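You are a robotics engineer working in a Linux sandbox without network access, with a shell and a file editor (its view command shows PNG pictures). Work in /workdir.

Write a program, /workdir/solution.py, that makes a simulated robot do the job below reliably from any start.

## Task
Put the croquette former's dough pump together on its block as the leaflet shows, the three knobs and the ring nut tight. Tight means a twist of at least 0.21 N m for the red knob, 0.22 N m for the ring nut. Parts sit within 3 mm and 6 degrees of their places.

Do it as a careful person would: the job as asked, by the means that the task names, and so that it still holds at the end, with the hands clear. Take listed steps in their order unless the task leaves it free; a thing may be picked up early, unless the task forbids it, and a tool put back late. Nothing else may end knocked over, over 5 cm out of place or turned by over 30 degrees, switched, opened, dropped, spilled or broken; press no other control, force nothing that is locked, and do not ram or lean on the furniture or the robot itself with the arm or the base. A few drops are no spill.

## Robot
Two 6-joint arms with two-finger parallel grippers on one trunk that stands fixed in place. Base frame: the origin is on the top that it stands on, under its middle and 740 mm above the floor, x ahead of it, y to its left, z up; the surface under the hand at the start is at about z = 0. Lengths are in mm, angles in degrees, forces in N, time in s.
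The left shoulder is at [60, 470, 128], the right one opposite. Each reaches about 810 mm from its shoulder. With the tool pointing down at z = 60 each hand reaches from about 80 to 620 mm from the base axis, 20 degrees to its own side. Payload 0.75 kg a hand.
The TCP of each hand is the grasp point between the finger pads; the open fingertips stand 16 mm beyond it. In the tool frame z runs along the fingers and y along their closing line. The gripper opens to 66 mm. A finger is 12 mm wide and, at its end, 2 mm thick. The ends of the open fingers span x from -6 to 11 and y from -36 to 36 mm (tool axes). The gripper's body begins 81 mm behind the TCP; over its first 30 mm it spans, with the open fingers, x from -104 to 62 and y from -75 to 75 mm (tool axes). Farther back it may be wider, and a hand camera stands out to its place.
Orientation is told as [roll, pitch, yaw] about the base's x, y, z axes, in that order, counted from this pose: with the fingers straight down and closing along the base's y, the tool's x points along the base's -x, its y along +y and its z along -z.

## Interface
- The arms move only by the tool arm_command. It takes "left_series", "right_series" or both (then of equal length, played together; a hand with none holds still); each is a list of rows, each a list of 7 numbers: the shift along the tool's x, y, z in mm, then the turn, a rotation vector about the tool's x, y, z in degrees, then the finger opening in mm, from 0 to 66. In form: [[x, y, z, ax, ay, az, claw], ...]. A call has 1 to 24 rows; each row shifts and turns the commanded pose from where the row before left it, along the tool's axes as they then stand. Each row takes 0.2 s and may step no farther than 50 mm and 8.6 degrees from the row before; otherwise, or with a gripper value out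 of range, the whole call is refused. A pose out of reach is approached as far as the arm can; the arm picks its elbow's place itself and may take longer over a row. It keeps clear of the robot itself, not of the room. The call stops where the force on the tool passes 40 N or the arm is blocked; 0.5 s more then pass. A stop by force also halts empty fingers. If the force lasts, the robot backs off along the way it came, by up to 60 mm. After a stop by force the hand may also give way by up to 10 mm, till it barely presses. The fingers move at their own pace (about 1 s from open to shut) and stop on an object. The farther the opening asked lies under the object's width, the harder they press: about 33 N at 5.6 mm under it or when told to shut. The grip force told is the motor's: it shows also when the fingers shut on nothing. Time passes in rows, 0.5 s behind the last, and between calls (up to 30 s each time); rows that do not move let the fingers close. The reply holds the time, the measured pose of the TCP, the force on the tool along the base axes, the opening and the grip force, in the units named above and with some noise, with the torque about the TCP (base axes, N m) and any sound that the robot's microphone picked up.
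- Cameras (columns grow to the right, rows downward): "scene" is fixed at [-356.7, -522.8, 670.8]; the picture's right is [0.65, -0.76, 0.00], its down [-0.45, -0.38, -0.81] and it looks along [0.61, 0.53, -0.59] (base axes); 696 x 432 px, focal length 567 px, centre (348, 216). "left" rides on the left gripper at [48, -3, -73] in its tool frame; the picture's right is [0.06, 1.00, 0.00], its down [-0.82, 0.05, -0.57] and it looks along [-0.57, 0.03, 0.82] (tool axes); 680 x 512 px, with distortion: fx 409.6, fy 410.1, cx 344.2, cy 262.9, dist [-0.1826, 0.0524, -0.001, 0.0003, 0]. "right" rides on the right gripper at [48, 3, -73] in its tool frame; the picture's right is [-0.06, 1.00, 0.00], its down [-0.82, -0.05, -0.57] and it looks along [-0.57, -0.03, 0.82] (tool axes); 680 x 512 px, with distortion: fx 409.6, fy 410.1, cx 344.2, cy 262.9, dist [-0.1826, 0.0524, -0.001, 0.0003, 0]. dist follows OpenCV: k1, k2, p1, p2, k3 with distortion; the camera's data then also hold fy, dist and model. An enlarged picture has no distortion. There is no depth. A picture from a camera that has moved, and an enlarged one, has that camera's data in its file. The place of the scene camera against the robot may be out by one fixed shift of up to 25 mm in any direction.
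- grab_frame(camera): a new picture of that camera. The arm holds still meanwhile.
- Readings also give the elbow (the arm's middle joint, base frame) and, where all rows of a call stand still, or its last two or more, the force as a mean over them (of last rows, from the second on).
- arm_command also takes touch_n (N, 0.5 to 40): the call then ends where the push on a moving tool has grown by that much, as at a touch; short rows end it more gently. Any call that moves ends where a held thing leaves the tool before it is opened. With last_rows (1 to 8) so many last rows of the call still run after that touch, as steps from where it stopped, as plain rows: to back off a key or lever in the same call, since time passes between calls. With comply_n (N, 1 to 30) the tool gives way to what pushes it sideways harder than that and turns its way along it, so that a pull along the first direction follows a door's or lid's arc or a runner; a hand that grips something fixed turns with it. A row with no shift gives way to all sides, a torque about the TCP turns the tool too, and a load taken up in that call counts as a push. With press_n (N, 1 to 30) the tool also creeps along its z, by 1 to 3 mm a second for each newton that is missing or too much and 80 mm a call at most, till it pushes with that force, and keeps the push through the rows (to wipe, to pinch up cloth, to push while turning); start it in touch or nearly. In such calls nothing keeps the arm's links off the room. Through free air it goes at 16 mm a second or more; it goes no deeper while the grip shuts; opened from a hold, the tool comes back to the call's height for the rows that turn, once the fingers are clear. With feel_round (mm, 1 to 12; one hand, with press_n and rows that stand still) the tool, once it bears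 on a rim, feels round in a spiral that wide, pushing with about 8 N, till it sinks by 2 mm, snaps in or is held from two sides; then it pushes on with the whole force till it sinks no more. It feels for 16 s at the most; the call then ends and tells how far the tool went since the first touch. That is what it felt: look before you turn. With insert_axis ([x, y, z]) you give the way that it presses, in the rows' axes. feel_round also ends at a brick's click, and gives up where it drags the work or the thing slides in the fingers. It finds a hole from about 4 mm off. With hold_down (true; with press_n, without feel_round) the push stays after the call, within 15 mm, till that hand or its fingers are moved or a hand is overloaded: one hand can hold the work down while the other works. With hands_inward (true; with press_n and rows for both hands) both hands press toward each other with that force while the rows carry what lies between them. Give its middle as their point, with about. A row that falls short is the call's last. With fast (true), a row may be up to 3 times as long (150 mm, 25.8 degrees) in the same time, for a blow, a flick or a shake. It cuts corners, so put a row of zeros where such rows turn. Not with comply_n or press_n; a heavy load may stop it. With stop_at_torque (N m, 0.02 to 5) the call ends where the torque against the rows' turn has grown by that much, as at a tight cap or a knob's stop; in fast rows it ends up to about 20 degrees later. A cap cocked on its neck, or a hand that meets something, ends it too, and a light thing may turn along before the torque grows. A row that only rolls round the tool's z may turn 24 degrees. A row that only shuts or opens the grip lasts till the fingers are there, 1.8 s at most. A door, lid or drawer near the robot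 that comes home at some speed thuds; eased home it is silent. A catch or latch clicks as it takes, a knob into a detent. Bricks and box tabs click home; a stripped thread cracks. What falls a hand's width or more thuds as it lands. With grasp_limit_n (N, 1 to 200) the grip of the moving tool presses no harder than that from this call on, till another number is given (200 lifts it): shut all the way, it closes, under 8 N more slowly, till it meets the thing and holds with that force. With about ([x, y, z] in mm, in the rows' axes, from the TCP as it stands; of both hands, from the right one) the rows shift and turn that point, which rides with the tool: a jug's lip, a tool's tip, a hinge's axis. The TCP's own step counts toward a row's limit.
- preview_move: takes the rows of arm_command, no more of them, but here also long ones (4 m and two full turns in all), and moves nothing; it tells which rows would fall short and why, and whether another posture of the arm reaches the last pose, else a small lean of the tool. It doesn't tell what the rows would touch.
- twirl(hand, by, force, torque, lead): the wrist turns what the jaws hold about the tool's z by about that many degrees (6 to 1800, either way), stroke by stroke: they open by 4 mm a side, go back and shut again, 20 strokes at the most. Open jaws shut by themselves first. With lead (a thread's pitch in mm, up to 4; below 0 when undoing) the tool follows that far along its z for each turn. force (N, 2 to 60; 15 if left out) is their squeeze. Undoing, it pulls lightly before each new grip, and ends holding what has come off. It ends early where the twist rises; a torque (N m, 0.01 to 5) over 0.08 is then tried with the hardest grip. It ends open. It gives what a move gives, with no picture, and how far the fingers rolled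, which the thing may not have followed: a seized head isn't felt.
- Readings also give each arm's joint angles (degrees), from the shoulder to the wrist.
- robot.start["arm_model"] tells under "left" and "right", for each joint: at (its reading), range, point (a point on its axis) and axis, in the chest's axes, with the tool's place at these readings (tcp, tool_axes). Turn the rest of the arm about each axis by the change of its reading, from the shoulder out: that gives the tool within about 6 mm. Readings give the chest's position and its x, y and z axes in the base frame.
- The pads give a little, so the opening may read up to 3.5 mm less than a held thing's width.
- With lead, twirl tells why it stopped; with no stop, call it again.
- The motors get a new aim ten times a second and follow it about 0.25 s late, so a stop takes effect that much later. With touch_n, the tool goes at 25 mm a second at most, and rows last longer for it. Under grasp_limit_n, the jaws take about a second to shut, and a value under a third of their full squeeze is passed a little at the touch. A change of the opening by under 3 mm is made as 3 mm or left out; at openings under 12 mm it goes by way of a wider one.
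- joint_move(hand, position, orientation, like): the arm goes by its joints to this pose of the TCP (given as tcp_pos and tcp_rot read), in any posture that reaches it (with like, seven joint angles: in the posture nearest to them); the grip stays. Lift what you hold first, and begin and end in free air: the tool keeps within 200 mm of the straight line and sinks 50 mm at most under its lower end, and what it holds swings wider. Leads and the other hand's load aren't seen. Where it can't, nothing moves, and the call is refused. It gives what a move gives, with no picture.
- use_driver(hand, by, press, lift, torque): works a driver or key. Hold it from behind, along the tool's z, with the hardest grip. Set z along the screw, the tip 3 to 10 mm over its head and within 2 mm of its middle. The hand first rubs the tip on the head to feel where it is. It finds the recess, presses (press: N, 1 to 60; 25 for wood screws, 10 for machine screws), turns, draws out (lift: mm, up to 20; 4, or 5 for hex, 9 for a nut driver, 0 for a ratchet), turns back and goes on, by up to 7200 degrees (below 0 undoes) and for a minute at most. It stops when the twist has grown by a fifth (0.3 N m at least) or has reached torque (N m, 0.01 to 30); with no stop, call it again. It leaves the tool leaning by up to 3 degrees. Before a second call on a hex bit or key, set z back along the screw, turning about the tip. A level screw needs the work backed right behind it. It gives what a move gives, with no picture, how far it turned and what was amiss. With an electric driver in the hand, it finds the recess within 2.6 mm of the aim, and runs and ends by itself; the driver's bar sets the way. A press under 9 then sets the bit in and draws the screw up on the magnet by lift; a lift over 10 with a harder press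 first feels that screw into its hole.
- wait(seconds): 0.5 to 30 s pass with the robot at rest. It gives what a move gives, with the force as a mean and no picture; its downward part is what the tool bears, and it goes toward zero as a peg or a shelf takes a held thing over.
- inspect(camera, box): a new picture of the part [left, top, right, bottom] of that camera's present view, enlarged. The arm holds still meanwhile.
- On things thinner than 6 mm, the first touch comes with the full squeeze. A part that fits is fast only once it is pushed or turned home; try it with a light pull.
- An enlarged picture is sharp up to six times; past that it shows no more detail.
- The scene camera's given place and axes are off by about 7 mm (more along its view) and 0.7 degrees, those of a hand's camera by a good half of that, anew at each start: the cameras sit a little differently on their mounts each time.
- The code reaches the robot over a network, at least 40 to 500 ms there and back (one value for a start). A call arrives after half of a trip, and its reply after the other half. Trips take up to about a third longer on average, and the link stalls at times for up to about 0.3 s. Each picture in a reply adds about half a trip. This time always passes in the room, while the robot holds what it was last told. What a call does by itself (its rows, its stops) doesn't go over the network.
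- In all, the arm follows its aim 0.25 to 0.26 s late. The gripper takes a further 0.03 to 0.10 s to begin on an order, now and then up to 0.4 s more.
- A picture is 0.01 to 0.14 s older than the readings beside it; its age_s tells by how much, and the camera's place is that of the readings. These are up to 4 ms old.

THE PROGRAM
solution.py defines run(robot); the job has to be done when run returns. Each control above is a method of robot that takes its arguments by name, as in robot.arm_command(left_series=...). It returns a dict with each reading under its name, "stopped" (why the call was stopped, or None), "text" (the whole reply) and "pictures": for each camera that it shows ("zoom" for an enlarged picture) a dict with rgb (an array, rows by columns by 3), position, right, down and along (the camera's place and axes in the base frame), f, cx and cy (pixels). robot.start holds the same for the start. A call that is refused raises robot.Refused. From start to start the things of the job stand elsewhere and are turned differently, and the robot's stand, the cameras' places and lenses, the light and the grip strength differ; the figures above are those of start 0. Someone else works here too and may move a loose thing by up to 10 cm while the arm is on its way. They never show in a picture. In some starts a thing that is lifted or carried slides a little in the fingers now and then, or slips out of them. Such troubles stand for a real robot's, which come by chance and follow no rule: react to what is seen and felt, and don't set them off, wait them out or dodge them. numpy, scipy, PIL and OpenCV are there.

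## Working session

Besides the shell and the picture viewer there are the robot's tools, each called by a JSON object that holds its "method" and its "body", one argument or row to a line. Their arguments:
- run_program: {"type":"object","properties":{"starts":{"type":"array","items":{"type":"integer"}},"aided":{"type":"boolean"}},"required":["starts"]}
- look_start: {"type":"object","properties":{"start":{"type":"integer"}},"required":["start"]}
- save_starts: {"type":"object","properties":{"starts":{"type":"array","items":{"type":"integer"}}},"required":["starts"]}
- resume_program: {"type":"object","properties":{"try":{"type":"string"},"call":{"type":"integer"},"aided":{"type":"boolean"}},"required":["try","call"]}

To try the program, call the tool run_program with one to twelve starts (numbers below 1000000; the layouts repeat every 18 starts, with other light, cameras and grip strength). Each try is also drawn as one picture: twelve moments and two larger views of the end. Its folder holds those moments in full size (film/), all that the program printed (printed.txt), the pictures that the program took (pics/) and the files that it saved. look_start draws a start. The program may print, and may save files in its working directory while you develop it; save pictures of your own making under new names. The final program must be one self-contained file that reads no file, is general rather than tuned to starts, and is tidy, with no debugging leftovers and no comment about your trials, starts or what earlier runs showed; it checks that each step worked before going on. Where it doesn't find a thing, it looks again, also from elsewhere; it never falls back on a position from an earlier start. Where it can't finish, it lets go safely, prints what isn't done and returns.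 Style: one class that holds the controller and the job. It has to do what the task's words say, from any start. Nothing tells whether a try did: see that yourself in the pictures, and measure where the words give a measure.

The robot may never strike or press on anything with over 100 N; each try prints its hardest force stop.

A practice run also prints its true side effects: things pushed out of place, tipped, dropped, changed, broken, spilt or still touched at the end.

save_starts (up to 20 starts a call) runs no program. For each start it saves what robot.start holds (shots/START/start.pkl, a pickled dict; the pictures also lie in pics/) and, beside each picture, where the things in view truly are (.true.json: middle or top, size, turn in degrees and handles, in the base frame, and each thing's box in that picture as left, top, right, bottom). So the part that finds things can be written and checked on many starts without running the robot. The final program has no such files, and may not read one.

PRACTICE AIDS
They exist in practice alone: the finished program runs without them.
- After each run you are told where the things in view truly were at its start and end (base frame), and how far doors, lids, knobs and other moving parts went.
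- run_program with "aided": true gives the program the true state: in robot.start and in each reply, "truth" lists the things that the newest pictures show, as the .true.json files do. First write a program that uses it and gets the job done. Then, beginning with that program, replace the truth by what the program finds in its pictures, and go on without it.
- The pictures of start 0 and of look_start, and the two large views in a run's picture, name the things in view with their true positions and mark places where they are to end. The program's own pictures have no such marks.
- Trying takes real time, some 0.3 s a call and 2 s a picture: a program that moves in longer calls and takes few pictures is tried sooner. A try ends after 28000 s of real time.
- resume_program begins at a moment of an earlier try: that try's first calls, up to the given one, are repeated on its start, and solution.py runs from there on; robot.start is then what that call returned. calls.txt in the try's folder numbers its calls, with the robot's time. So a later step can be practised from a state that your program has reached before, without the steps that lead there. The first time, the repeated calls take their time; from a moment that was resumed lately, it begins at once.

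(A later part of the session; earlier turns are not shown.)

```bash
cd /workdir && cat src/50_kin* src/55_misc* src/60_arm*
```

```text
# ---------------------------------------------------------------- arms

JOINTS = [0, 1, 3, 4, 5, 6]
WAIST_LIMIT = 75.0
FINGERTIPS = 16.0


def read_pose(reply, hand):
    angles = Rotation.from_euler('xyz', reply[f'{hand}_tcp_rot'], degrees=True)
    return pose(reply[f'{hand}_tcp_pos'], angles.as_matrix() @ FINGERS_DOWN)


def picture_pose(picture):
    axes = np.c_[picture['right'], picture['down'], picture['along']]
    return pose(picture['position'], Rotation.from_matrix(axes).as_matrix())


def arm_chain(start, hand):
    """The joint axes and the tool of an arm at its first readings, in the base frame."""
    model = start['arm_model'][hand]
    chest = np.round(start['chest position'])
    points, axes = np.array(model['point'])[JOINTS] + chest, np.array(model['axis'])[JOINTS]
    tool = pose(model['tcp'] + chest, Rotation.from_matrix(np.transpose(model['tool_axes'])).as_matrix())
    return SimpleNamespace(at=np.array(model['at'])[JOINTS], limits=np.array(model['range'])[JOINTS],
                           points=points, axes=axes / norm(axes, axis=1)[:, None], tool=tool,
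                           shoulder=points[1], wrist=apply(inv(tool), points[4]),
                           span=norm(points[2] - points[1]) + norm(points[4] - points[2]))


def forward(chain, angles):
    """The tool's pose at these joint angles, and the joints' points and axes."""
    frame, points, axes = np.eye(4), [], []
    for point, axis, angle in zip(chain.points, chain.axes, angles - chain.at):
        points.append(apply(frame, point))
        axes.append(frame[:3, :3] @ axis)
        spin = turn(axis * angle)
        frame = frame @ pose(point - spin @ point, spin)
    return frame @ chain.tool, np.array(points), np.array(axes)


def sag_and_play(chain, angles):
    """How far the joints' aims lie off their readings under the arm's weight, and by friction."""
    _, (_, shoulder, elbow, _, wrist, _), _ = forward(chain, angles)
    lever = (elbow - shoulder)[:2] @ (wrist - shoulder)[:2] / norm((wrist - shoulder)[:2]) / 300
    return (np.array([0, -0.55 - 0.9 * lever, -0.5, 0, 0, 0]),
            np.array([0.28, 0.4 + 0.46 * lever, 0.43, 0.12, 0.09, 0.28]))


def solve_angles(chain, goal, angles):
    """The joint angles near these that put the tool at the goal, or None."""
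    angles = np.array(angles, float)
    for _ in range(40):
        tool, points, axes = forward(chain, angles)
        slopes = np.r_[np.radians(np.cross(axes, tool[:3, 3] - points).T), axes.T]
        step = np.linalg.lstsq(slopes, step_between(tool, goal), rcond=None)[0]
        angles += step * min(1.0, 12 / (np.abs(step).max() + 1e-9))
        if np.abs(step).max() < 0.01:
            return angles
    return None


def bearing_of(chain, point):
    return np.degrees(np.arctan2(point[1] - chain.shoulder[1], point[0] - chain.shoulder[0]))


def spare_reach(chain, tool):
    """How much farther the wrist could go: away from the shoulder, and round toward the trunk."""
    wrist = apply(tool, chain.wrist)
    swing = np.radians(WAIST_LIMIT - abs(bearing_of(chain, wrist)))
    return np.array([chain.span - norm(wrist - chain.shoulder), swing * norm((wrist - chain.shoulder)[:2])])


def within_reach(chain, tool, spare=6.0):
    """The pose, leant as far as it takes to bring the wrist into its range."""
    bearing = bearing_of(chain, tool[:3, 3])
    for _ in range(90):
        outward, sideways = spare_reach(chain, tool) < spare
        if not outward and not sideways:
            break
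        lean = turn((0, 0, bearing)) @ (0.5 * sideways * np.sign(bearing), -0.5 * outward, 0)
        tool = nudged(tool, np.r_[0, 0, 0, lean])
    return tool


def to_polar(chain, tool):
    """The wrist's bearing and distance from the arm's base, then the tool's height, yaw and lean."""
    wrist = apply(tool, chain.wrist)
    bearing = bearing_of(chain, wrist)
    rotation = turn((0, 0, -bearing)) @ tool[:3, :3] @ FINGERS_DOWN
    axis = np.array([-rotation[1, 2], rotation[0, 2], 0])
    lean = axis / (norm(axis) + 1e-12) * np.degrees(np.arctan2(norm(axis), rotation[2, 2]))
    return np.r_[bearing, norm((wrist - chain.shoulder)[:2]), tool[2, 3],
                 yaw_of(turn(-lean) @ rotation), lean[:2]]


def from_polar(chain, polar):
    bearing, distance, height, yaw, *lean = polar
    rotation = turn((*lean, 0)) @ turn((0, 0, yaw)) @ FINGERS_DOWN
    hand = pose((*((distance, 0) - (rotation @ chain.wrist)[:2]), height), rotation)
    return upright((*chain.shoulder[:2], 0), bearing) @ hand


def sweep(chain, start, goal, stride):
    """Poses on the way round the arm's base from start to goal, slowing toward the end."""
    first, last = to_polar(chain, start), to_polar(chain, goal)
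    change = last - first
    length = max(norm([np.radians(change[0]) * max(first[1], last[1]), *change[1:3]]),
                 6 * norm([change[0] + change[3], *change[4:]]))
    count = int(length / stride) + 1
    weights = np.r_[0.6, np.ones(count - 1), 0.5, 0.2] if length > 4 else np.ones(count)
    parts = np.cumsum(weights) / weights.sum()
    return [within_reach(chain, from_polar(chain, first + change * part), (2, -6)) for part in parts]


def grasp_pose(kind, frame, yaw, pitch):
    """The tool pose that has a standing part between the pads."""
    pad = np.array([kind.off_centre + 2 * abs(np.sin(np.radians(pitch))), 0, FINGERTIPS - kind.contact / 2])
    tool = hand_pose((0, 0, 0), yaw, pitch)
    lowest = apply(tool, [(-1, 0, FINGERTIPS - 1), (8.6, 0, FINGERTIPS)])[:, 2].min()
    tool[:3, 3] = *(frame[:2, 3] - apply(tool, pad)[:2]), frame[2, 3] + kind.tips - lowest
    return tool


def hand_clearance(tool, opening, points):
    """The least distance of the fingers, camera and gripper body from these points and the table."""
    def box(*gaps):
        return (norm(np.maximum(gaps, 0), axis=0) + np.minimum(np.max(gaps, axis=0), 0)).min()

    x, y, z = apply(inv(tool), points).T
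    beside, back = np.abs(y) - opening / 2, np.clip(FINGERTIPS - z, 0, 70)
    thickness = np.where(back < 40, 2 + 0.45 * back, 42)
    low_corners = [(x_end, y_end, z_end) for x_end, z_end, half in ((-104, -81, 75), (75, -55, 25))
                   for y_end in (-half, half)]
    return min(box(np.abs(x - 3) - 7 - 0.2 * back, np.maximum(-beside, beside - thickness), z - FINGERTIPS),
               box(np.abs(x - 50) - 25, np.abs(y) - 25, z + 55),
               box(np.abs(x + 21) - 83, np.abs(y) - 75, z + 81),
               apply(tool, low_corners)[:, 2].min() - 8)


def load_clearance(shape, frame, points):
    """The least distance of a carried part from these points."""
    local, sides = apply(inv(frame), points), circle(1.0, corners=16).T
    outside = (local[:, :2] @ sides - (shape.corners[:, :2] @ sides).max(0)).max(1)
    return np.maximum(outside, np.abs(local[:, 2] - shape.height / 2) - shape.height / 2).min()


def finger_shadow(opening, side):
    """The outline of a finger and its carriage as the hand camera sees it, in the tool's frame."""
    corners = np.array([(8.6, 0, 15.5), (8.6, 2, 15.5), (18.5, 20, -30), (18.5, 110, -30), (-30, 110, -51),
                        (-30, 0, -51), (-13.5, 0, -51), (-0.8, 0, 14.5)])
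    corners = (corners + (0, opening / 2, 0)) * (1, side, 1)
    return along_lines(corners, np.roll(corners, -1, 0), 2.0)[:, :3]


def fell_short(reply):
    return bool(reply['stopped']) or 'out of reach' in reply['text']


WIDEST = 66.0
PITCHES = (0, -7, 7, -14, 14, -21, 21, -28, 28, -35, 35, 42)
SURVEY = (((190, 210, 340), 50, 30), ((410, 280, 340), -30, 0), ((270, 400, 340), -120, 30), ((330, 130, 340), -175, 30))


class Setback(Exception):
    """A step did not work; it may be tried again."""


class PumpJob:
    """The controller of both arms and the job that they do."""

    def __init__(self, robot):
        self.robot = robot
        self.arms = [self.new_arm(name, side) for name, side in (('left', 1), ('right', -1))]
        self.take_readings(robot.start)
        for arm in self.arms:
            self.assume_at_rest(arm)
        self.block, self.leaflet = None, None
        self.sightings, self.parts = [], []

    # ------------------------------------------------------------ readings and moves

    def new_arm(self, name, side):
        start = self.robot.start
        picture = start['pictures'][name]
        mount = inv(read_pose(start, name)) @ picture_pose(picture)
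        return SimpleNamespace(name=name, side=side, chain=arm_chain(start, name), given_mount=mount,
                               mount=mount, distortion=np.array(picture['dist'], float), offsets=np.zeros(6),
                               opening=WIDEST, held=None, parked=False)

    @staticmethod
    def assume_at_rest(arm):
        """Takes the arm's command to be the one that holds it where it is."""
        arm.command = arm.angles + sag_and_play(arm.chain, arm.angles)[0]

    def take_readings(self, reply):
        for arm in self.arms:
            rough = np.array(reply[f'{arm.name}_joint angles'])[JOINTS]
            fine = solve_angles(arm.chain, read_pose(reply, arm.name), rough)
            arm.angles = rough if fine is None or np.abs(fine - rough).max() > 2 else fine
            arm.tool = forward(arm.chain, arm.angles + arm.offsets)[0]
            arm.width = reply[f'{arm.name}_gripper_width']
        return reply

    def play(self, arm, rows, **options):
        """Plays rows on one arm; the reply is that of the last call, or of one that fell short."""
        for first in range(0, len(rows), 24):
            series = [[*map(float, row), float(arm.opening)] for row in rows[first:first + 24]]
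            reply = self.take_readings(self.robot.arm_command(**{f'{arm.name}_series': series}, **options))
            if fell_short(reply):
                break
        return reply

    @staticmethod
    def poses_through(arm, goals, stride):
        return [tool for leg in zip((arm.tool, *goals), goals) for tool in sweep(arm.chain, *leg, stride)]

    @staticmethod
    def joint_path(arm, poses):
        """The joint readings at which the tool passes these poses, or None if it can't."""
        path, angles = [], arm.angles + arm.offsets
        low, high = arm.chain.limits.T
        for tool in poses:
            angles = solve_angles(arm.chain, tool, angles)
            if angles is None or (angles - arm.offsets < low + 2).any() or (angles - arm.offsets > high - 2).any():
                return None
            path.append(angles - arm.offsets)
        return path

    @staticmethod
    def rows_along(arm, path):
        """Rows that lead the joints along a path against their sag and friction; the last aim too."""
        sag, play = sag_and_play(arm.chain, arm.angles)
        lead = np.clip((arm.command - arm.angles - sag) / play, -1, 1)
        rows, passed, command = [], arm.angles, arm.command
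        for angles in path:
            moving = np.abs(angles - passed) > 0.04
            lead = np.where(moving, np.sign(angles - passed), lead)
            passed = np.where(moving, angles, passed)
            sag, play = sag_and_play(arm.chain, passed)
            aim = passed + sag + lead * play
            whole = inv(forward(arm.chain, command)[0]) @ forward(arm.chain, aim)[0]
            count = int(max(norm(whole[:3, 3]) / 47, norm(turn_of(whole)) / 8.1)) + 1
            aims = [forward(arm.chain, between)[0] for between in np.linspace(command, aim, count + 1)]
            rows += [step_between(np.eye(4), inv(a) @ b) for a, b in zip(aims, aims[1:])]
            command = aim
        return rows, command

    def move(self, arm, *goals, stride=40.0, free=True, **options):
        """Moves the tool through the goals; free means that it is to touch nothing."""
        path = self.joint_path(arm, self.poses_through(arm, goals, stride))
        if path is None:
            raise Setback(f'the {arm.name} arm cannot get there')
        rows, arm.command = self.rows_along(arm, path)
        arm.parked = False
        reply = self.play(arm, rows + [np.zeros(6)], **options)
        LOG('move', arm.name, arm.tool[:3, 3], 'err', step_between(goals[-1], arm.tool), 'F', reply[arm.name + '_force'], 'w', arm.width, reply['stopped'] or '', reply['text'] if fell_short(reply) else '')  # dev
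        if fell_short(reply):
            self.assume_at_rest(arm)
            if free:
                raise Setback(f'the {arm.name} arm was held up on its way')
        elif free:
            arm.command = arm.command + 0.4 * (arm.angles - path[-1])
        return reply

    def settle(self, arm, goal, point=(0, 0, FINGERTIPS), within=0.8):
        """Trims the pose till a point of the tool is close to where the goal has it."""
        for _ in range(4):
            miss = apply(goal, point) - apply(arm.tool, point)
            if norm(miss * (1, 1, 0.4)) < within and norm(step_between(goal, arm.tool)[3:]) < 0.7:
                break
            self.move(arm, goal, stride=10)

    # ------------------------------------------------------------ looking

    def look(self, arm):
        """A fresh picture from a hand, with what is needed to measure in it."""
        picture = self.robot.grab_frame(camera=arm.name)['pictures'][arm.name]
        image = cv2.GaussianBlur(np.sqrt(picture['rgb'].astype(np.float32)), (0, 0), 0.7)
        view = SimpleNamespace(arm=arm, angles=arm.angles, image=image, camera=arm.mount,
                               focal=np.array([picture['f'], picture['fy']]), distortion=arm.distortion,
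                               centre=np.array([picture['cx'], picture['cy']]) - 0.5,
                               grain=max(0.03, 0.7 * np.median(norm(image[:170, 2:] - image[:170, :-2], axis=2))))
        fingers = [project(view, finger_shadow(arm.width, side)) for side in (-1, 1)]
        view.free = without(np.pad(np.ones(np.array(image.shape[:2]) - 8, np.float32), 4), fingers, 7)
        view.camera = arm.tool @ arm.mount
        view.rgb = picture['rgb']  # dev
        SAVE(self, view)  # dev
        return view

    def aimed_at(self, arm, point, distance, yaw, pitch=0.0):
        """A tool pose whose camera has the point a little ahead of the fingertips."""
        tool = hand_pose((0, 0, 0), yaw, pitch)
        sight = turn((0, -20, 0)) @ (0, 0, distance)
        return within_reach(arm.chain, pose(point - apply(tool, arm.mount[:3, 3] + sight), tool[:3, :3]))

    def sight_block(self, view):
        """Looks for the bare block in a view and, if it shows, calibrates with it."""
        if self.block is None:
            area, yaws = ((150, 450), (-200, 200)), range(-180, 180, 5)
        else:
            area = self.block[:2, 3:] + (-50, 50)
            yaws = yaw_of(self.block) + np.array([-8, -4, 0, 4, 8])
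        starts = search_level(view, BLOCK, BLOCK_Z, area, yaws)[:2]
        fits = [fit_shape(view, BLOCK, start, (30, 30, 30, 6, 6, 6), (14, 10, 7, 5, 3, 2, 2))
                for start in starts]
        fit = max(fits, key=lambda fit: fit.count)
        LOG('block', view.arm.name, round(fit.support, 2), fit.count, step_between(np.eye(4), fit.frame))  # dev
        if fit.support < 0.6 or fit.count < 150:
            return False
        spread = 4 * inv(fit.information + 1e-6 * np.eye(6)) + np.diag([0.4] * 3 + [0.08] * 3) ** 2
        self.sightings.append(SimpleNamespace(arm=view.arm, angles=view.angles, block=inv(view.camera) @ fit.frame,
                                              weight=inv(np.linalg.cholesky(spread))))
        self.calibrate(fit.frame if self.block is None else self.block)
        return True

    def calibrate(self, block):
        """Finds the joint offsets, camera mounts and block pose that explain all sightings best."""
        doubt = np.tile([2.0] * 6 + [4.0] * 3 + [0.4] * 3, 2)

        def misfit(values):
            self.block = upright((*values[:2], 0), values[2])
            for arm, own in zip(self.arms, values[3:].reshape(2, 12)):
                arm.offsets, arm.mount = own[:6], nudged(arm.given_mount, own[6:])
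            return np.r_[values[3:] / doubt, *(
                seen.weight @ step_between(self.block, self.camera_at(seen.arm, seen.angles) @ seen.block)
                for seen in self.sightings)]

        known = [np.r_[arm.offsets, step_between(arm.given_mount, arm.mount)] for arm in self.arms]
        best = least_squares(misfit, np.r_[block[:2, 3], yaw_of(block), *known], x_scale='jac', ftol=1e-3)
        misfit(best.x)
        LOG('calib', best.x, 'rms', np.sqrt(np.mean(best.fun[24:] ** 2)).round(2))  # dev
        for arm in self.arms:
            arm.tool = forward(arm.chain, arm.angles + arm.offsets)[0]

    @staticmethod
    def camera_at(arm, angles):
        return forward(arm.chain, angles + arm.offsets)[0] @ arm.mount

    def look_round(self, arm, poses):
        views = []
        for (x, y, z), yaw, pitch in poses:
            self.move(arm, hand_pose((x, y * arm.side, z), yaw * arm.side, pitch))
            views.append(self.look(arm))
        return views

    def gauge_arm(self, arm):
        """Looks at the block from several sides."""
        for turned, pitch, distance in ((-70, 0, 230), (-35, -35, 290), (0, 0, 170), (25, -15, 240), (65, 0, 220)):
            centre = apply(self.block, (0, 20 * arm.side, 30))
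            yaw = bearing_of(arm.chain, centre) + turned * arm.side
            self.move(arm, self.aimed_at(arm, centre, distance, yaw, pitch))
            self.sight_block(self.look(arm))
```

```bash
cd /workdir && cat src/65_plan* src/70_hand*
```

```text
    # ------------------------------------------------------------ what stands where

    def table_part(self, view):
        """The part of a view that shows the table, without the leaflet and the block."""
        hidden = outlines_of(view, BLOCK, self.block)
        if self.leaflet is not None:
            paper = np.r_[leaflet_face(np.linspace(-215, 215, 12), [[0], [130], [270]]), [(195, -215, 0), (195, 215, 0)]]
            hidden.append(hull(project(view, apply(self.leaflet, paper))))
        return without(view.free * area_mask(view, WORK_AREA), hidden, 3)

    def spot(self, views, kinds):
        """The parts of these kinds that the views show on the table, the surest first."""
        fits = []
        for view in views:
            free = self.table_part(view)
            colours = colour_masks(view, free)
            for kind in kinds:
                found = spot_cover(view, free, WORK_AREA) if kind is COVER else spot_by_colour(view, kind, free, colours)
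                fits += [(fit.score, kind, fit.frame) for fit in found if fit.score > (0.6 if kind is COVER else 0.38)]
        parts = []
        for score, kind, frame in sorted(fits, key=lambda entry: -entry[0]):
            if all(norm(frame[:2, 3] - other.frame[:2, 3]) > max(22, 0.8 * other.kind.radius * (other.kind is kind))
                   for other in parts):
                parts.append(SimpleNamespace(kind=kind, frame=upright((*frame[:2, 3], 0), yaw_of(frame)),
                                             home=None, grip=None, hole=None))
        return parts

    def survey(self):
        """Calibrates both arms and finds the block, the leaflet and the parts."""
        views = []
        for arm in self.arms[::-1]:
            self.make_room(arm)
            views += self.look_round(arm, SURVEY)
            if not any(self.sight_block(view) for view in views[-len(SURVEY):]) and self.block is None:
                raise Setback('the pump block was not found')
            self.gauge_arm(arm)
        for view in views:
            view.camera = self.camera_at(view.arm, view.angles)
            self.sight_block(view)
        for view in views:
            view.camera = self.camera_at(view.arm, view.angles)
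        self.leaflet = find_leaflet(views)
        for part in self.spot(views, ON_TABLE):
            if len(self.loose(part.kind)) < part.kind.count:
                self.parts.append(part)
        for holder in self.loose(HOLDER):
            self.parts += [SimpleNamespace(kind=SHAFT, frame=holder.frame @ pose((*hole, 4)), home=None, grip=None,
                                           hole=hole) for hole in HOLDER_HOLES]

    def loose(self, kind):
        return [part for part in self.parts if part.kind is kind and part.home is None]

    def obstacles(self, but=None):
        """Points on everything that a hand has to keep clear of."""
        points = [apply(self.block, BLOCK.rims[::3, :3]), *lathe((48, 20), (48, 45), *((25, z) for z in range(60, 400, 30)))]
        for arm in self.arms:
            points += lathe((100, 15), (80, 50), (80, 90), (60, 130), centre=arm.chain.shoulder[:2])
        if self.leaflet is not None:
            points.append(apply(self.leaflet, leaflet_face(np.linspace(-214, 214, 30), np.c_[0:271:15])))
            points.append(apply(self.leaflet, [(x, y, 0) for x in range(0, 200, 15) for y in (-214, 214)]))
        points += [apply(part.frame, part.kind.shape.rims[::4, :3]) for part in self.parts if part is not but]
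        return np.vstack(points)

    # ------------------------------------------------------------ planning

    def routes(self, arm, start, goal):
        """Ways from start to goal over everything on the table: straight first, then by open space."""
        level = 14 + max(STUD_Z, *(part.frame[2, 3] + part.kind.shape.height for part in self.parts
                                   if part is not arm.held))

        def raised(tool):
            lowest = apply(tool, (0, 0, FINGERTIPS))[2]
            if arm.held:
                lowest = min(lowest, apply(tool @ arm.held.grip, arm.held.kind.shape.corners)[:, 2].min())
            return within_reach(arm.chain, lifted(tool, max(0, level - lowest)), 3)

        first, last = raised(start), raised(goal)
        polar = [to_polar(arm.chain, tool) for tool in (first, last)]
        middle = [from_polar(arm.chain, np.r_[-45 * arm.side, 360, max(first[2, 3], last[2, 3]) + 10, end[3:]]) for end in polar]
        for way in ([first, last], [first, *middle, last]):
            way = [tool for before, tool in zip([start, *way], way) if norm(step_between(before, tool)) > 1]
            yield [*way[:-1], goal] if way and norm(step_between(way[-1], goal)) <= 1 else [*way, goal]

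    def route(self, arm, start, goal, points):
        """The way with more room round the hand and its load, as far as that matters."""
        def room(way):
            least = 10.0
            for tool in (tool for leg in zip(way, way[1:-1]) for tool in sweep(arm.chain, *leg, 40)):
                least = min(least, hand_clearance(tool, arm.opening, points))
                if arm.held:
                    least = min(least, load_clearance(arm.held.kind.shape, tool @ arm.held.grip, points))
            return least

        return max(self.routes(arm, start, goal), key=room)

    def travel(self, arm, goal):
        self.move(arm, *self.route(arm, arm.tool, goal, self.obstacles(arm.held)))

    def make_room(self, arm):
        """Takes the other arm out of this one's way."""
        for other in self.arms:
            if other is not arm:
                self.park(other)

    def park(self, arm):
        if not arm.parked:
            rest = hand_pose((260, 390 * arm.side, 200), -20 * arm.side)
            (self.travel if self.parts else self.move)(arm, rest)
            arm.parked = True

    def passable(self, arm, goals):
        """Whether the arm can pass through these poses, by its model and by the robot's own word."""
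        poses = self.poses_through(arm, goals, 60)
        path = self.joint_path(arm, poses)
        if path is None:
            return False
        ends = {int(np.argmin([norm(step_between(goal, tool)) for tool in poses])) for goal in goals}
        chosen = sorted(ends | {*np.linspace(0, len(path) - 1, 24 - len(ends)).round().astype(int)})
        aims = [arm.command, *(path[i] + sag_and_play(arm.chain, path[i])[0] for i in chosen)]
        aims = [forward(arm.chain, angles)[0] for angles in aims]
        rows = [[*map(float, step_between(np.eye(4), inv(a) @ b)), float(arm.opening)] for a, b in zip(aims, aims[1:])]
        return 'fall short' not in self.robot.preview_move(**{f'{arm.name}_series': rows})['text']

    @staticmethod
    def strain(arm, tool, opening, points, rise=0.0):
        """How awkward a pose is for an arm; infinite if it is out of reach or too tight."""
        spare = np.minimum(spare_reach(arm.chain, tool), spare_reach(arm.chain, lifted(tool, rise)))
        twist = abs(to_polar(arm.chain, tool)[3])
        if spare.min() < 3 or twist > 160:
            return np.inf
        room = hand_clearance(tool, opening, points)
        if room < 0.5:
            return np.inf
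        return (twist / 70) ** 2 + np.sum(np.maximum(0, 1 - spare / 22) ** 2) * 6 + max(0, 1 - room / 14) ** 2 * 8

    def options(self, parts, targets, upright_only):
        """Every way to take one of the parts to one of the targets, the easiest first."""
        found = []
        for part, arm in product(parts, self.arms):
            kind, points = part.kind, self.obstacles(part)

            @lru_cache(None)
            def putting(index, yaw, pitch):
                target = targets[index]
                return self.strain(arm, grasp_pose(kind, target.frame, yaw, pitch), kind.width + 8, points, target.rise)

            for pitch, yaw in product((0,) if upright_only else PITCHES, range(-180, 180, 15)):
                grasp = grasp_pose(kind, part.frame, yaw, pitch)
                taking = self.strain(arm, grasp, min(WIDEST, kind.width + 16), points, 0 if part.hole is None else 20)
                for index, target in enumerate(targets if np.isfinite(taking) else ()):
                    turned = yaw + round(yaw_of(target.frame) - yaw_of(part.frame)) * target.keyed
                    cost, end = min((putting(index, end, pitch), end) for end in
                                    wrap(np.arange(0, 360, kind.period if target.keyed else 15) + turned))
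                    if np.isfinite(cost):
                        found.append(SimpleNamespace(cost=taking + cost + (pitch / 11) ** 2, arm=arm, part=part,
                                                     target=target, yaw=yaw, pitch=pitch, end_yaw=end))
        return sorted(found, key=lambda option: option.cost)

    def choose(self, options):
        """The first option that the arm can really go through."""
        for option in options[:60]:
            arm, kind = option.arm, option.part.kind
            self.make_room(arm)
            grasp = grasp_pose(kind, option.part.frame, option.yaw, option.pitch)
            put = grasp_pose(kind, option.target.frame, option.end_yaw, option.pitch)
            way = self.route(arm, arm.tool, self.hover_over(arm, kind, grasp), self.obstacles())
            if self.passable(arm, [*way, grasp, *next(self.routes(arm, grasp, put))]):
                LOG('chosen', kind.name, arm.name, 'cost %.1f' % option.cost, option.yaw, option.pitch, option.end_yaw, option.part.frame[:3, 3], option.target.frame[:3, 3])  # dev
                return option
        return None

    @staticmethod
    def hover_over(arm, kind, grasp):
        back = max(40.0, (kind.shape.height + 14 - kind.tips) / -grasp[2, 2])
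        return within_reach(arm.chain, grasp @ pose((0, 0, -back)), 3)

    # ------------------------------------------------------------ handling a part

    def set_fingers(self, arm, opening, **options):
        arm.opening = min(WIDEST, opening)
        reply = self.play(arm, [np.zeros(6)], **options)
        LOG('fingers', opening, arm.width, reply[arm.name + '_grasp_force'], reply['stopped'] or '')  # dev

    def examine(self, part, view):
        """Measures a loose part in a close view; False if it does not stand where it was thought to."""
        start = part.frame
        if part.hole is not None:
            holder = self.loose(HOLDER)[0]
            if not self.examine(holder, view):
                return False
            start = holder.frame @ pose((*part.hole, 4))
        doubt, reaches = ((1, 1, 0.5, 0.3, 0.3, 1), (4, 3, 2)) if part.hole is not None else ((4, 4, 1, 0.25, 0.25, 8), (14, 9, 5, 3, 2, 2))
        fit = fit_shape(view, part.kind.showing, start, doubt, reaches)
        LOG('examine', part.kind.name, '%.2f' % fit.support, fit.count, step_between(start, fit.frame))  # dev
        DRAW(view, part.kind.showing, fit.frame)  # dev
        if fit.support < 0.45:
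            return False
        part.frame = fit.frame
        return True

    def pick(self, option):
        arm, part, kind = option.arm, option.part, option.part.kind
        arm.opening = min(WIDEST, kind.width + 16)
        self.travel(arm, self.hover_over(arm, kind, grasp_pose(kind, part.frame, option.yaw, option.pitch)))
        if not self.examine(part, self.look(arm)):
            part.frame = None
            raise Setback(f'the {kind.name} is not where it was')
        grasp = grasp_pose(kind, part.frame, option.yaw, option.pitch)
        self.move(arm, grasp @ pose((0, 0, -3)), stride=12)
        self.settle(arm, grasp)
        grip = inv(arm.tool) @ part.frame
        self.set_fingers(arm, 0, grasp_limit_n=kind.squeeze)
        if not kind.width - 6 < arm.width < kind.width + 3:
            raise Setback(f'the fingers missed the {kind.name}')
        grip[1, 3] = 0
        arm.held, part.grip, part.hole = part, grip, None
        self.move(arm, lifted(arm.tool, 22), stride=8)

    def measure_load(self, arm, view):
        """Measures how the part sits in the fingers."""
        part = arm.held
        fit = fit_shape(seen_from(view, arm.tool), part.kind.shape, part.grip, (1.5, 0.6, 1.2, 0.6, 1.5, 3), (9, 6, 4, 3, 2, 2))
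        LOG('load', part.kind.name, '%.2f' % fit.support, fit.count, step_between(part.grip, fit.frame), 'tool', arm.tool[:3, 3])  # dev
        DRAW(view, part.kind.shape, arm.tool @ fit.frame)  # dev
        CHECK(self, part.kind, arm.tool @ fit.frame)  # dev
        part.grip = fit.frame

    def block_seen(self, arm, view):
        """The block's pose as this view has it, which takes in what the calibration misses here."""
        hidden = [outline for part in self.parts if part.home or part is arm.held for outline in outlines_of(
            view, part.kind.showing if part.home else part.kind.shape, arm.tool @ part.grip if part is arm.held else part.frame)]
        fit = fit_shape(view, BLOCK, self.block, (1, 1, 0.8, 0.2, 0.2, 0.3), (5, 3, 2, 2), without(view.free, hidden, 3))
        LOG('block here', '%.2f' % fit.support, fit.count, step_between(self.block, fit.frame))  # dev
        DRAW(view, BLOCK, fit.frame, without(view.free, hidden, 3))  # dev
        return fit.frame if fit.support > 0.5 and fit.count > 30 else self.block

    def holding_at(self, arm, frame, keyed, yaw):
        """The tool pose that has the held part at frame, with the hand turned near to yaw."""
        kind, tool = arm.held.kind, frame @ inv(arm.held.grip)
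        spin = wrap(yaw - yaw_of(tool))
        if keyed:
            spin = kind.period * np.round(spin / kind.period)
        return frame @ upright((0, 0, 0), spin) @ inv(arm.held.grip)

    def line_up(self, option):
        """Brings the held part just over its place; gives the tool pose that has it seated."""
        arm, target = option.arm, option.target
        seated = self.holding_at(arm, target.frame, target.keyed, option.end_yaw)
        self.travel(arm, lifted(seated, target.rise + 6))
        for _ in range(3):
            self.settle(arm, lifted(seated, target.rise), arm.held.grip[:3, 3], 1.8)
            view = self.look(arm)
            self.measure_load(arm, view)
            frame = self.block_seen(arm, view) @ inv(self.block) @ target.frame
            seated = self.holding_at(arm, frame, target.keyed, option.end_yaw)
            miss = step_between(lifted(seated, target.rise) @ arm.held.grip, arm.tool @ arm.held.grip)
            LOG('miss', miss)  # dev
            if norm(miss[:2]) < 2 and norm(miss[3:]) < 2:
                break
        self.settle(arm, lifted(seated, target.rise - 2), arm.held.grip[:3, 3], 0.6)
        return seated

    def let_go(self, arm):
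        part = arm.held
        self.set_fingers(arm, part.kind.width + 10)
        arm.held = None
        self.move(arm, within_reach(arm.chain, lifted(arm.tool, max(30, part.kind.shape.height - part.kind.tips + 12)), 3), stride=15)
```

```bash
cd /workdir && cat dev/hooks.py dev/common.py dev/r5.py
```

```text
import pickle,sys,os,time,traceback
np.set_printoptions(precision=2,suppress=True,linewidth=250)
OUT=[None];NPIC=[0];CALLS=[0];LAST={}
def LOG(*a):
    if OUT[0] is None: OUT[0]=open('out.txt','w')
    print('[%d %.0fs]'%(CALLS[0],LAST.get('t',0)),*a,file=OUT[0],flush=True)
def SAVE(job,view):
    NPIC[0]+=1;a=view.arm
    d={k:v for k,v in vars(view).items() if k not in('arm','image','free')}
    d.update(hand=a.name,width=a.width,tool=a.tool,mount=a.mount,offsets=a.offsets,block=job.block,truth=LAST.get('truth'),held=getattr(a.held,'grip',None),heldkind=getattr(getattr(a.held,'kind',None),'name',None))
    pickle.dump(d,open('v%03d.pkl'%NPIC[0],'wb'));view.number=NPIC[0];LOG('picture',NPIC[0],a.name,'grain %.3f'%view.grain)
class Spy:
    def __init__(s,robot): s.r=robot;s.start=robot.start;s.Refused=robot.Refused;LAST['truth']=robot.start.get('truth')
    def __getattr__(s,name):
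        f=getattr(s.r,name)
        def g(**k):
            CALLS[0]+=1;r=f(**k)
            for key in('t','truth'):
                if key in r and (key=='truth' or r[key]): LAST[key]=r[key]
            if name=='grab_frame' and 'truth' in r: ALLTRUTH.append(r['truth'])
            if name not in('arm_command','grab_frame'): LOG(name,{a:b for a,b in k.items() if 'series' not in a},' | '.join(l for l in r['text'].split('\n') if not any(w in l for w in('joint','elbow','chest','tcp_rot')) and not l.startswith({'left':'right','right':'left'}.get(k.get('hand'),'@')))[:900])
            elif name=='arm_command' and any(w in r['text'].lower() for w in('sound','heard','click','thud','crack')): LOG('SOUND',r['text'][:900].replace('\n',' | '))
            return r
        return g
DRAWN={}
def DRAW(view,shape,frame,free=None):
    n=view.number
    if n not in DRAWN: DRAWN.clear();DRAWN[n]=[cv2.resize(np.ascontiguousarray(view.rgb[...,::-1]),None,fx=1.5,fy=1.5,interpolation=cv2.INTER_CUBIC),0]
    im,k=DRAWN[n];DRAWN[n][1]+=1
    for u in edge_pixels(view,shape,frame,view.free if free is None else free)[1]: cv2.circle(im,tuple(np.round(((u+.5)*1.5-.5)*16).astype(int)),8,[(0,255,0),(255,0,255),(255,255,0),(0,128,255)][k%4],-1,cv2.LINE_AA,4)
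    cv2.imwrite('o%03d.jpg'%n,im,[1,90])
TN={'gear':'pump gear','filling tube':'filling tube','seal':'nozzle seal','nozzle':'dough nozzle','knob':'red knob','ring nut':'ring nut','shaft block':'shaft block','cover':'pump cover','shaft':'gear shaft'}
def middle(kind,frame): return apply(frame,(44.5 if kind is COVER else 0,0,kind.shape.height/2))
def GAUGE(job):
    T=[t for ts in ALLTRUTH for t in ts];A=[];B=[]
    for p in job.parts:
        c=[np.array(t['centre']) for t in T if t['name']==TN[p.kind.name]]
        if c:
            m=middle(p.kind,p.frame);b=min(c,key=lambda c:norm(c-m))
            if norm(b-m)<20: A.append(m[:2]);B.append(b[:2])
    if len(A)<3: job.gauge=np.eye(4);return
    A,B=np.array(A),np.array(B);a,b=A-A.mean(0),B-B.mean(0);th=np.degrees(np.arctan2((a[:,0]*b[:,1]-a[:,1]*b[:,0]).sum(),(a*b).sum()))
    G=upright((0,0,0),th);G[:2,3]=B.mean(0)-G[:2,:2]@A.mean(0);job.gauge=G
    LOG('gauge',G[:2,3],th,'res',norm(A@G[:2,:2].T+G[:2,3]-B,axis=1),'true block',(G@job.block)[:2,3],yaw_of(G@job.block))
ALLTRUTH=[]
def CHECK(job,kind,frame):
    m=apply(job.gauge,middle(kind,frame));c=[t for t in LAST.get('truth') or [] if t['name']==TN[kind.name]]
    if c:
        t=min(c,key=lambda t:norm(t['centre']-m));LOG('  truth',kind.name,'in block',apply(inv(job.gauge@job.block),t['centre']),t['foot_top_z'],'yaw',t['yaw'],'tilt',t['tilt'],'est-true',m-t['centre'],'est tilt %.1f'%tilt_of(frame))
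KINDS={k.name:k for k in(*ON_TABLE,SHAFT)}
class _P(pickle.Pickler):
    def persistent_id(s,o): return next((n for n,k in KINDS.items() if o is k),None)
class _U(pickle.Unpickler):
    def persistent_load(s,n): return KINDS[n]
def STATE(job,tag=''):
    with open('state%03d.pkl'%CALLS[0],'wb') as f: _P(f).dump({k:v for k,v in vars(job).items() if k!='robot'})
    LOG('STATE',CALLS[0],tag)
def RESUME(robot,fn):
    job=PumpJob.__new__(PumpJob);job.robot=Spy(robot);vars(job).update(_U(open(fn,'rb')).load());CALLS[0]=int(fn[-7:-4])
    if 'left_tcp_pos' in robot.start: job.take_readings(robot.start)
    return job
def targets(s,kind,spots,z,entry):
    done=[p.home for p in s.parts if p.kind is kind and p.home]
    T=[SimpleNamespace(frame=s.block@upright((*xy,z),0),rise=entry-z+5,keyed=kind is COVER,index=i) for i,xy in enumerate(spots) if i not in[h.index for h in done]]
    if kind is GEAR and done:
        g=[p for p in s.parts if p.kind is GEAR and p.home][0];T[0].keyed=True;T[0].frame=T[0].frame@upright((0,0,0),22.5-yaw_of(inv(s.block)@g.frame))
    return T
def bring(s,kind,spots,z,entry):
    o=s.choose(s.options(s.loose(kind),targets(s,kind,spots,z,entry),bool(kind.pitch)))
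    s.pick(o);seat=s.line_up(o);s.o,s.seat=o,seat;STATE(s,'over '+kind.name);return o,seat
def foot(s,a,tag=''):
    F=a.tool@a.held.grip;LOG('foot',tag,step_between(np.eye(4),inv(s.block)@F));return F
def peek(s,a,kind,F,doubt=(1.5,1.5,2,1,1,6)):
    v=s.look(a);f=fit_shape(v,kind.showing,F,doubt,(8,5,3,2));LOG('seen %.2f'%f.support,f.count,step_between(np.eye(4),inv(s.block)@f.frame));DRAW(v,kind.showing,f.frame);CHECK(s,kind,f.frame);return f
def place_test(s,kind,spots,z,entry,over=3):
    o,seat=bring(s,kind,spots,z,entry);a,p=o.arm,o.part
    s.move(a,lifted(seat,-over),stride=4,free=False);F=foot(s,a)
    s.let_go(a);p.home=o.target;p.frame=peek(s,a,kind,F).frame;STATE(s,'done '+kind.name)
def guarded(f):
    def run(robot):
        try: f(robot);print('ok')
        except Exception: traceback.print_exc(file=OUT[0]);OUT[0].flush();print('failed')
    return run
def roll(s,a,angle,step,tail=0,**k):
    n=int(np.ceil(abs(angle)/step));q0=a.angles[5];T0=a.tool
    sg=np.sign(forward(a.chain,a.angles)[2][5]@a.tool[:3,2])
    r=s.play(a,[(0,0,0,0,0,angle/n)]*n+[np.zeros(6)]*tail,**k)
    a.command=a.command+np.r_[0,0,0,0,0,sg*angle]
    if r['stopped']: a.command[5]=a.angles[5]
    LOG('roll',angle,'did %.1f'%((a.angles[5]-q0)*sg),'q6 %.1f'%a.angles[5],'shift',a.tool[:3,3]-T0[:3,3],'M',r[a.name+'_wrist_torque'],'F',r[a.name+'_force'],'w',a.width,r[a.name+'_grasp_force'],r['stopped'] or '',r['text'] if 'reach' in r['text'] else '')
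    return r,(a.angles[5]-q0)*sg
def screw(s,step,rest,fast,top):
    kind,spots,z,entry=step
    o,seat=bring(s,kind,spots,rest,entry);a,p=o.arm,o.part
    s.move(a,lifted(seat,-3),stride=2,free=False);F=foot(s,a);peek(s,a,kind,F);STATE(s,'on thread')
    total=0;stroke=120
    for k in range(14):
        r,d=roll(s,a,stroke,fast,stop_at_torque=0.12);total+=d
        if r['stopped']: break
        s.set_fingers(a,kind.width+10);stroke=240;roll(s,a,-stroke,24)
        goal=lifted(seat,-total/360*kind.pitch-0.5);goal=goal@upright((0,0,0),yaw_of(goal)-yaw_of(a.tool))
        s.settle(a,goal,p.grip[:3,3],1.0)
        if k%3==0: peek(s,a,kind,foot(s,a))
        s.set_fingers(a,0,grasp_limit_n=12)
    LOG('total',total);peek(s,a,kind,foot(s,a))
    s.set_fingers(a,kind.width+10);roll(s,a,-60,24);s.settle(a,goal@upright((0,0,0),yaw_of(goal)-yaw_of(a.tool)),p.grip[:3,3],1.0);s.set_fingers(a,0,grasp_limit_n=200);peek(s,a,kind,foot(s,a))
    for th in(0.25,0.3):
        r,d=roll(s,a,40,2,stop_at_torque=th);roll(s,a,0.001,1,2);peek(s,a,kind,foot(s,a))
    for k in range(top):
        r,d=roll(s,a,3,3,2)
        if k%5==4: peek(s,a,kind,foot(s,a))
    s.let_go(a);p.home=o.target;p.frame=peek(s,a,kind,F).frame
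@guarded
def run(robot):
    s=PumpJob(Spy(robot));L,R=s.arms
    s.survey();GAUGE(s);LOG([(p.kind.name,*p.frame[:2,3].round().tolist()) for p in s.parts]);STATE(s)
    if abs(s.loose(COVER)[0].frame[0,3]-182)<10 or s.block[1,3]>30:
        place_test(s,*STEPS[2]);screw(s,STEPS[3],53.5,24,20);screw(s,STEPS[3],53.5,12,0)
    else:
        place_test(s,*STEPS[4]);place_test(s,SEAL,[OUTLET],64.5,94,1);place_test(s,*STEPS[6]);screw(s,STEPS[7],62.5,24,20)
```

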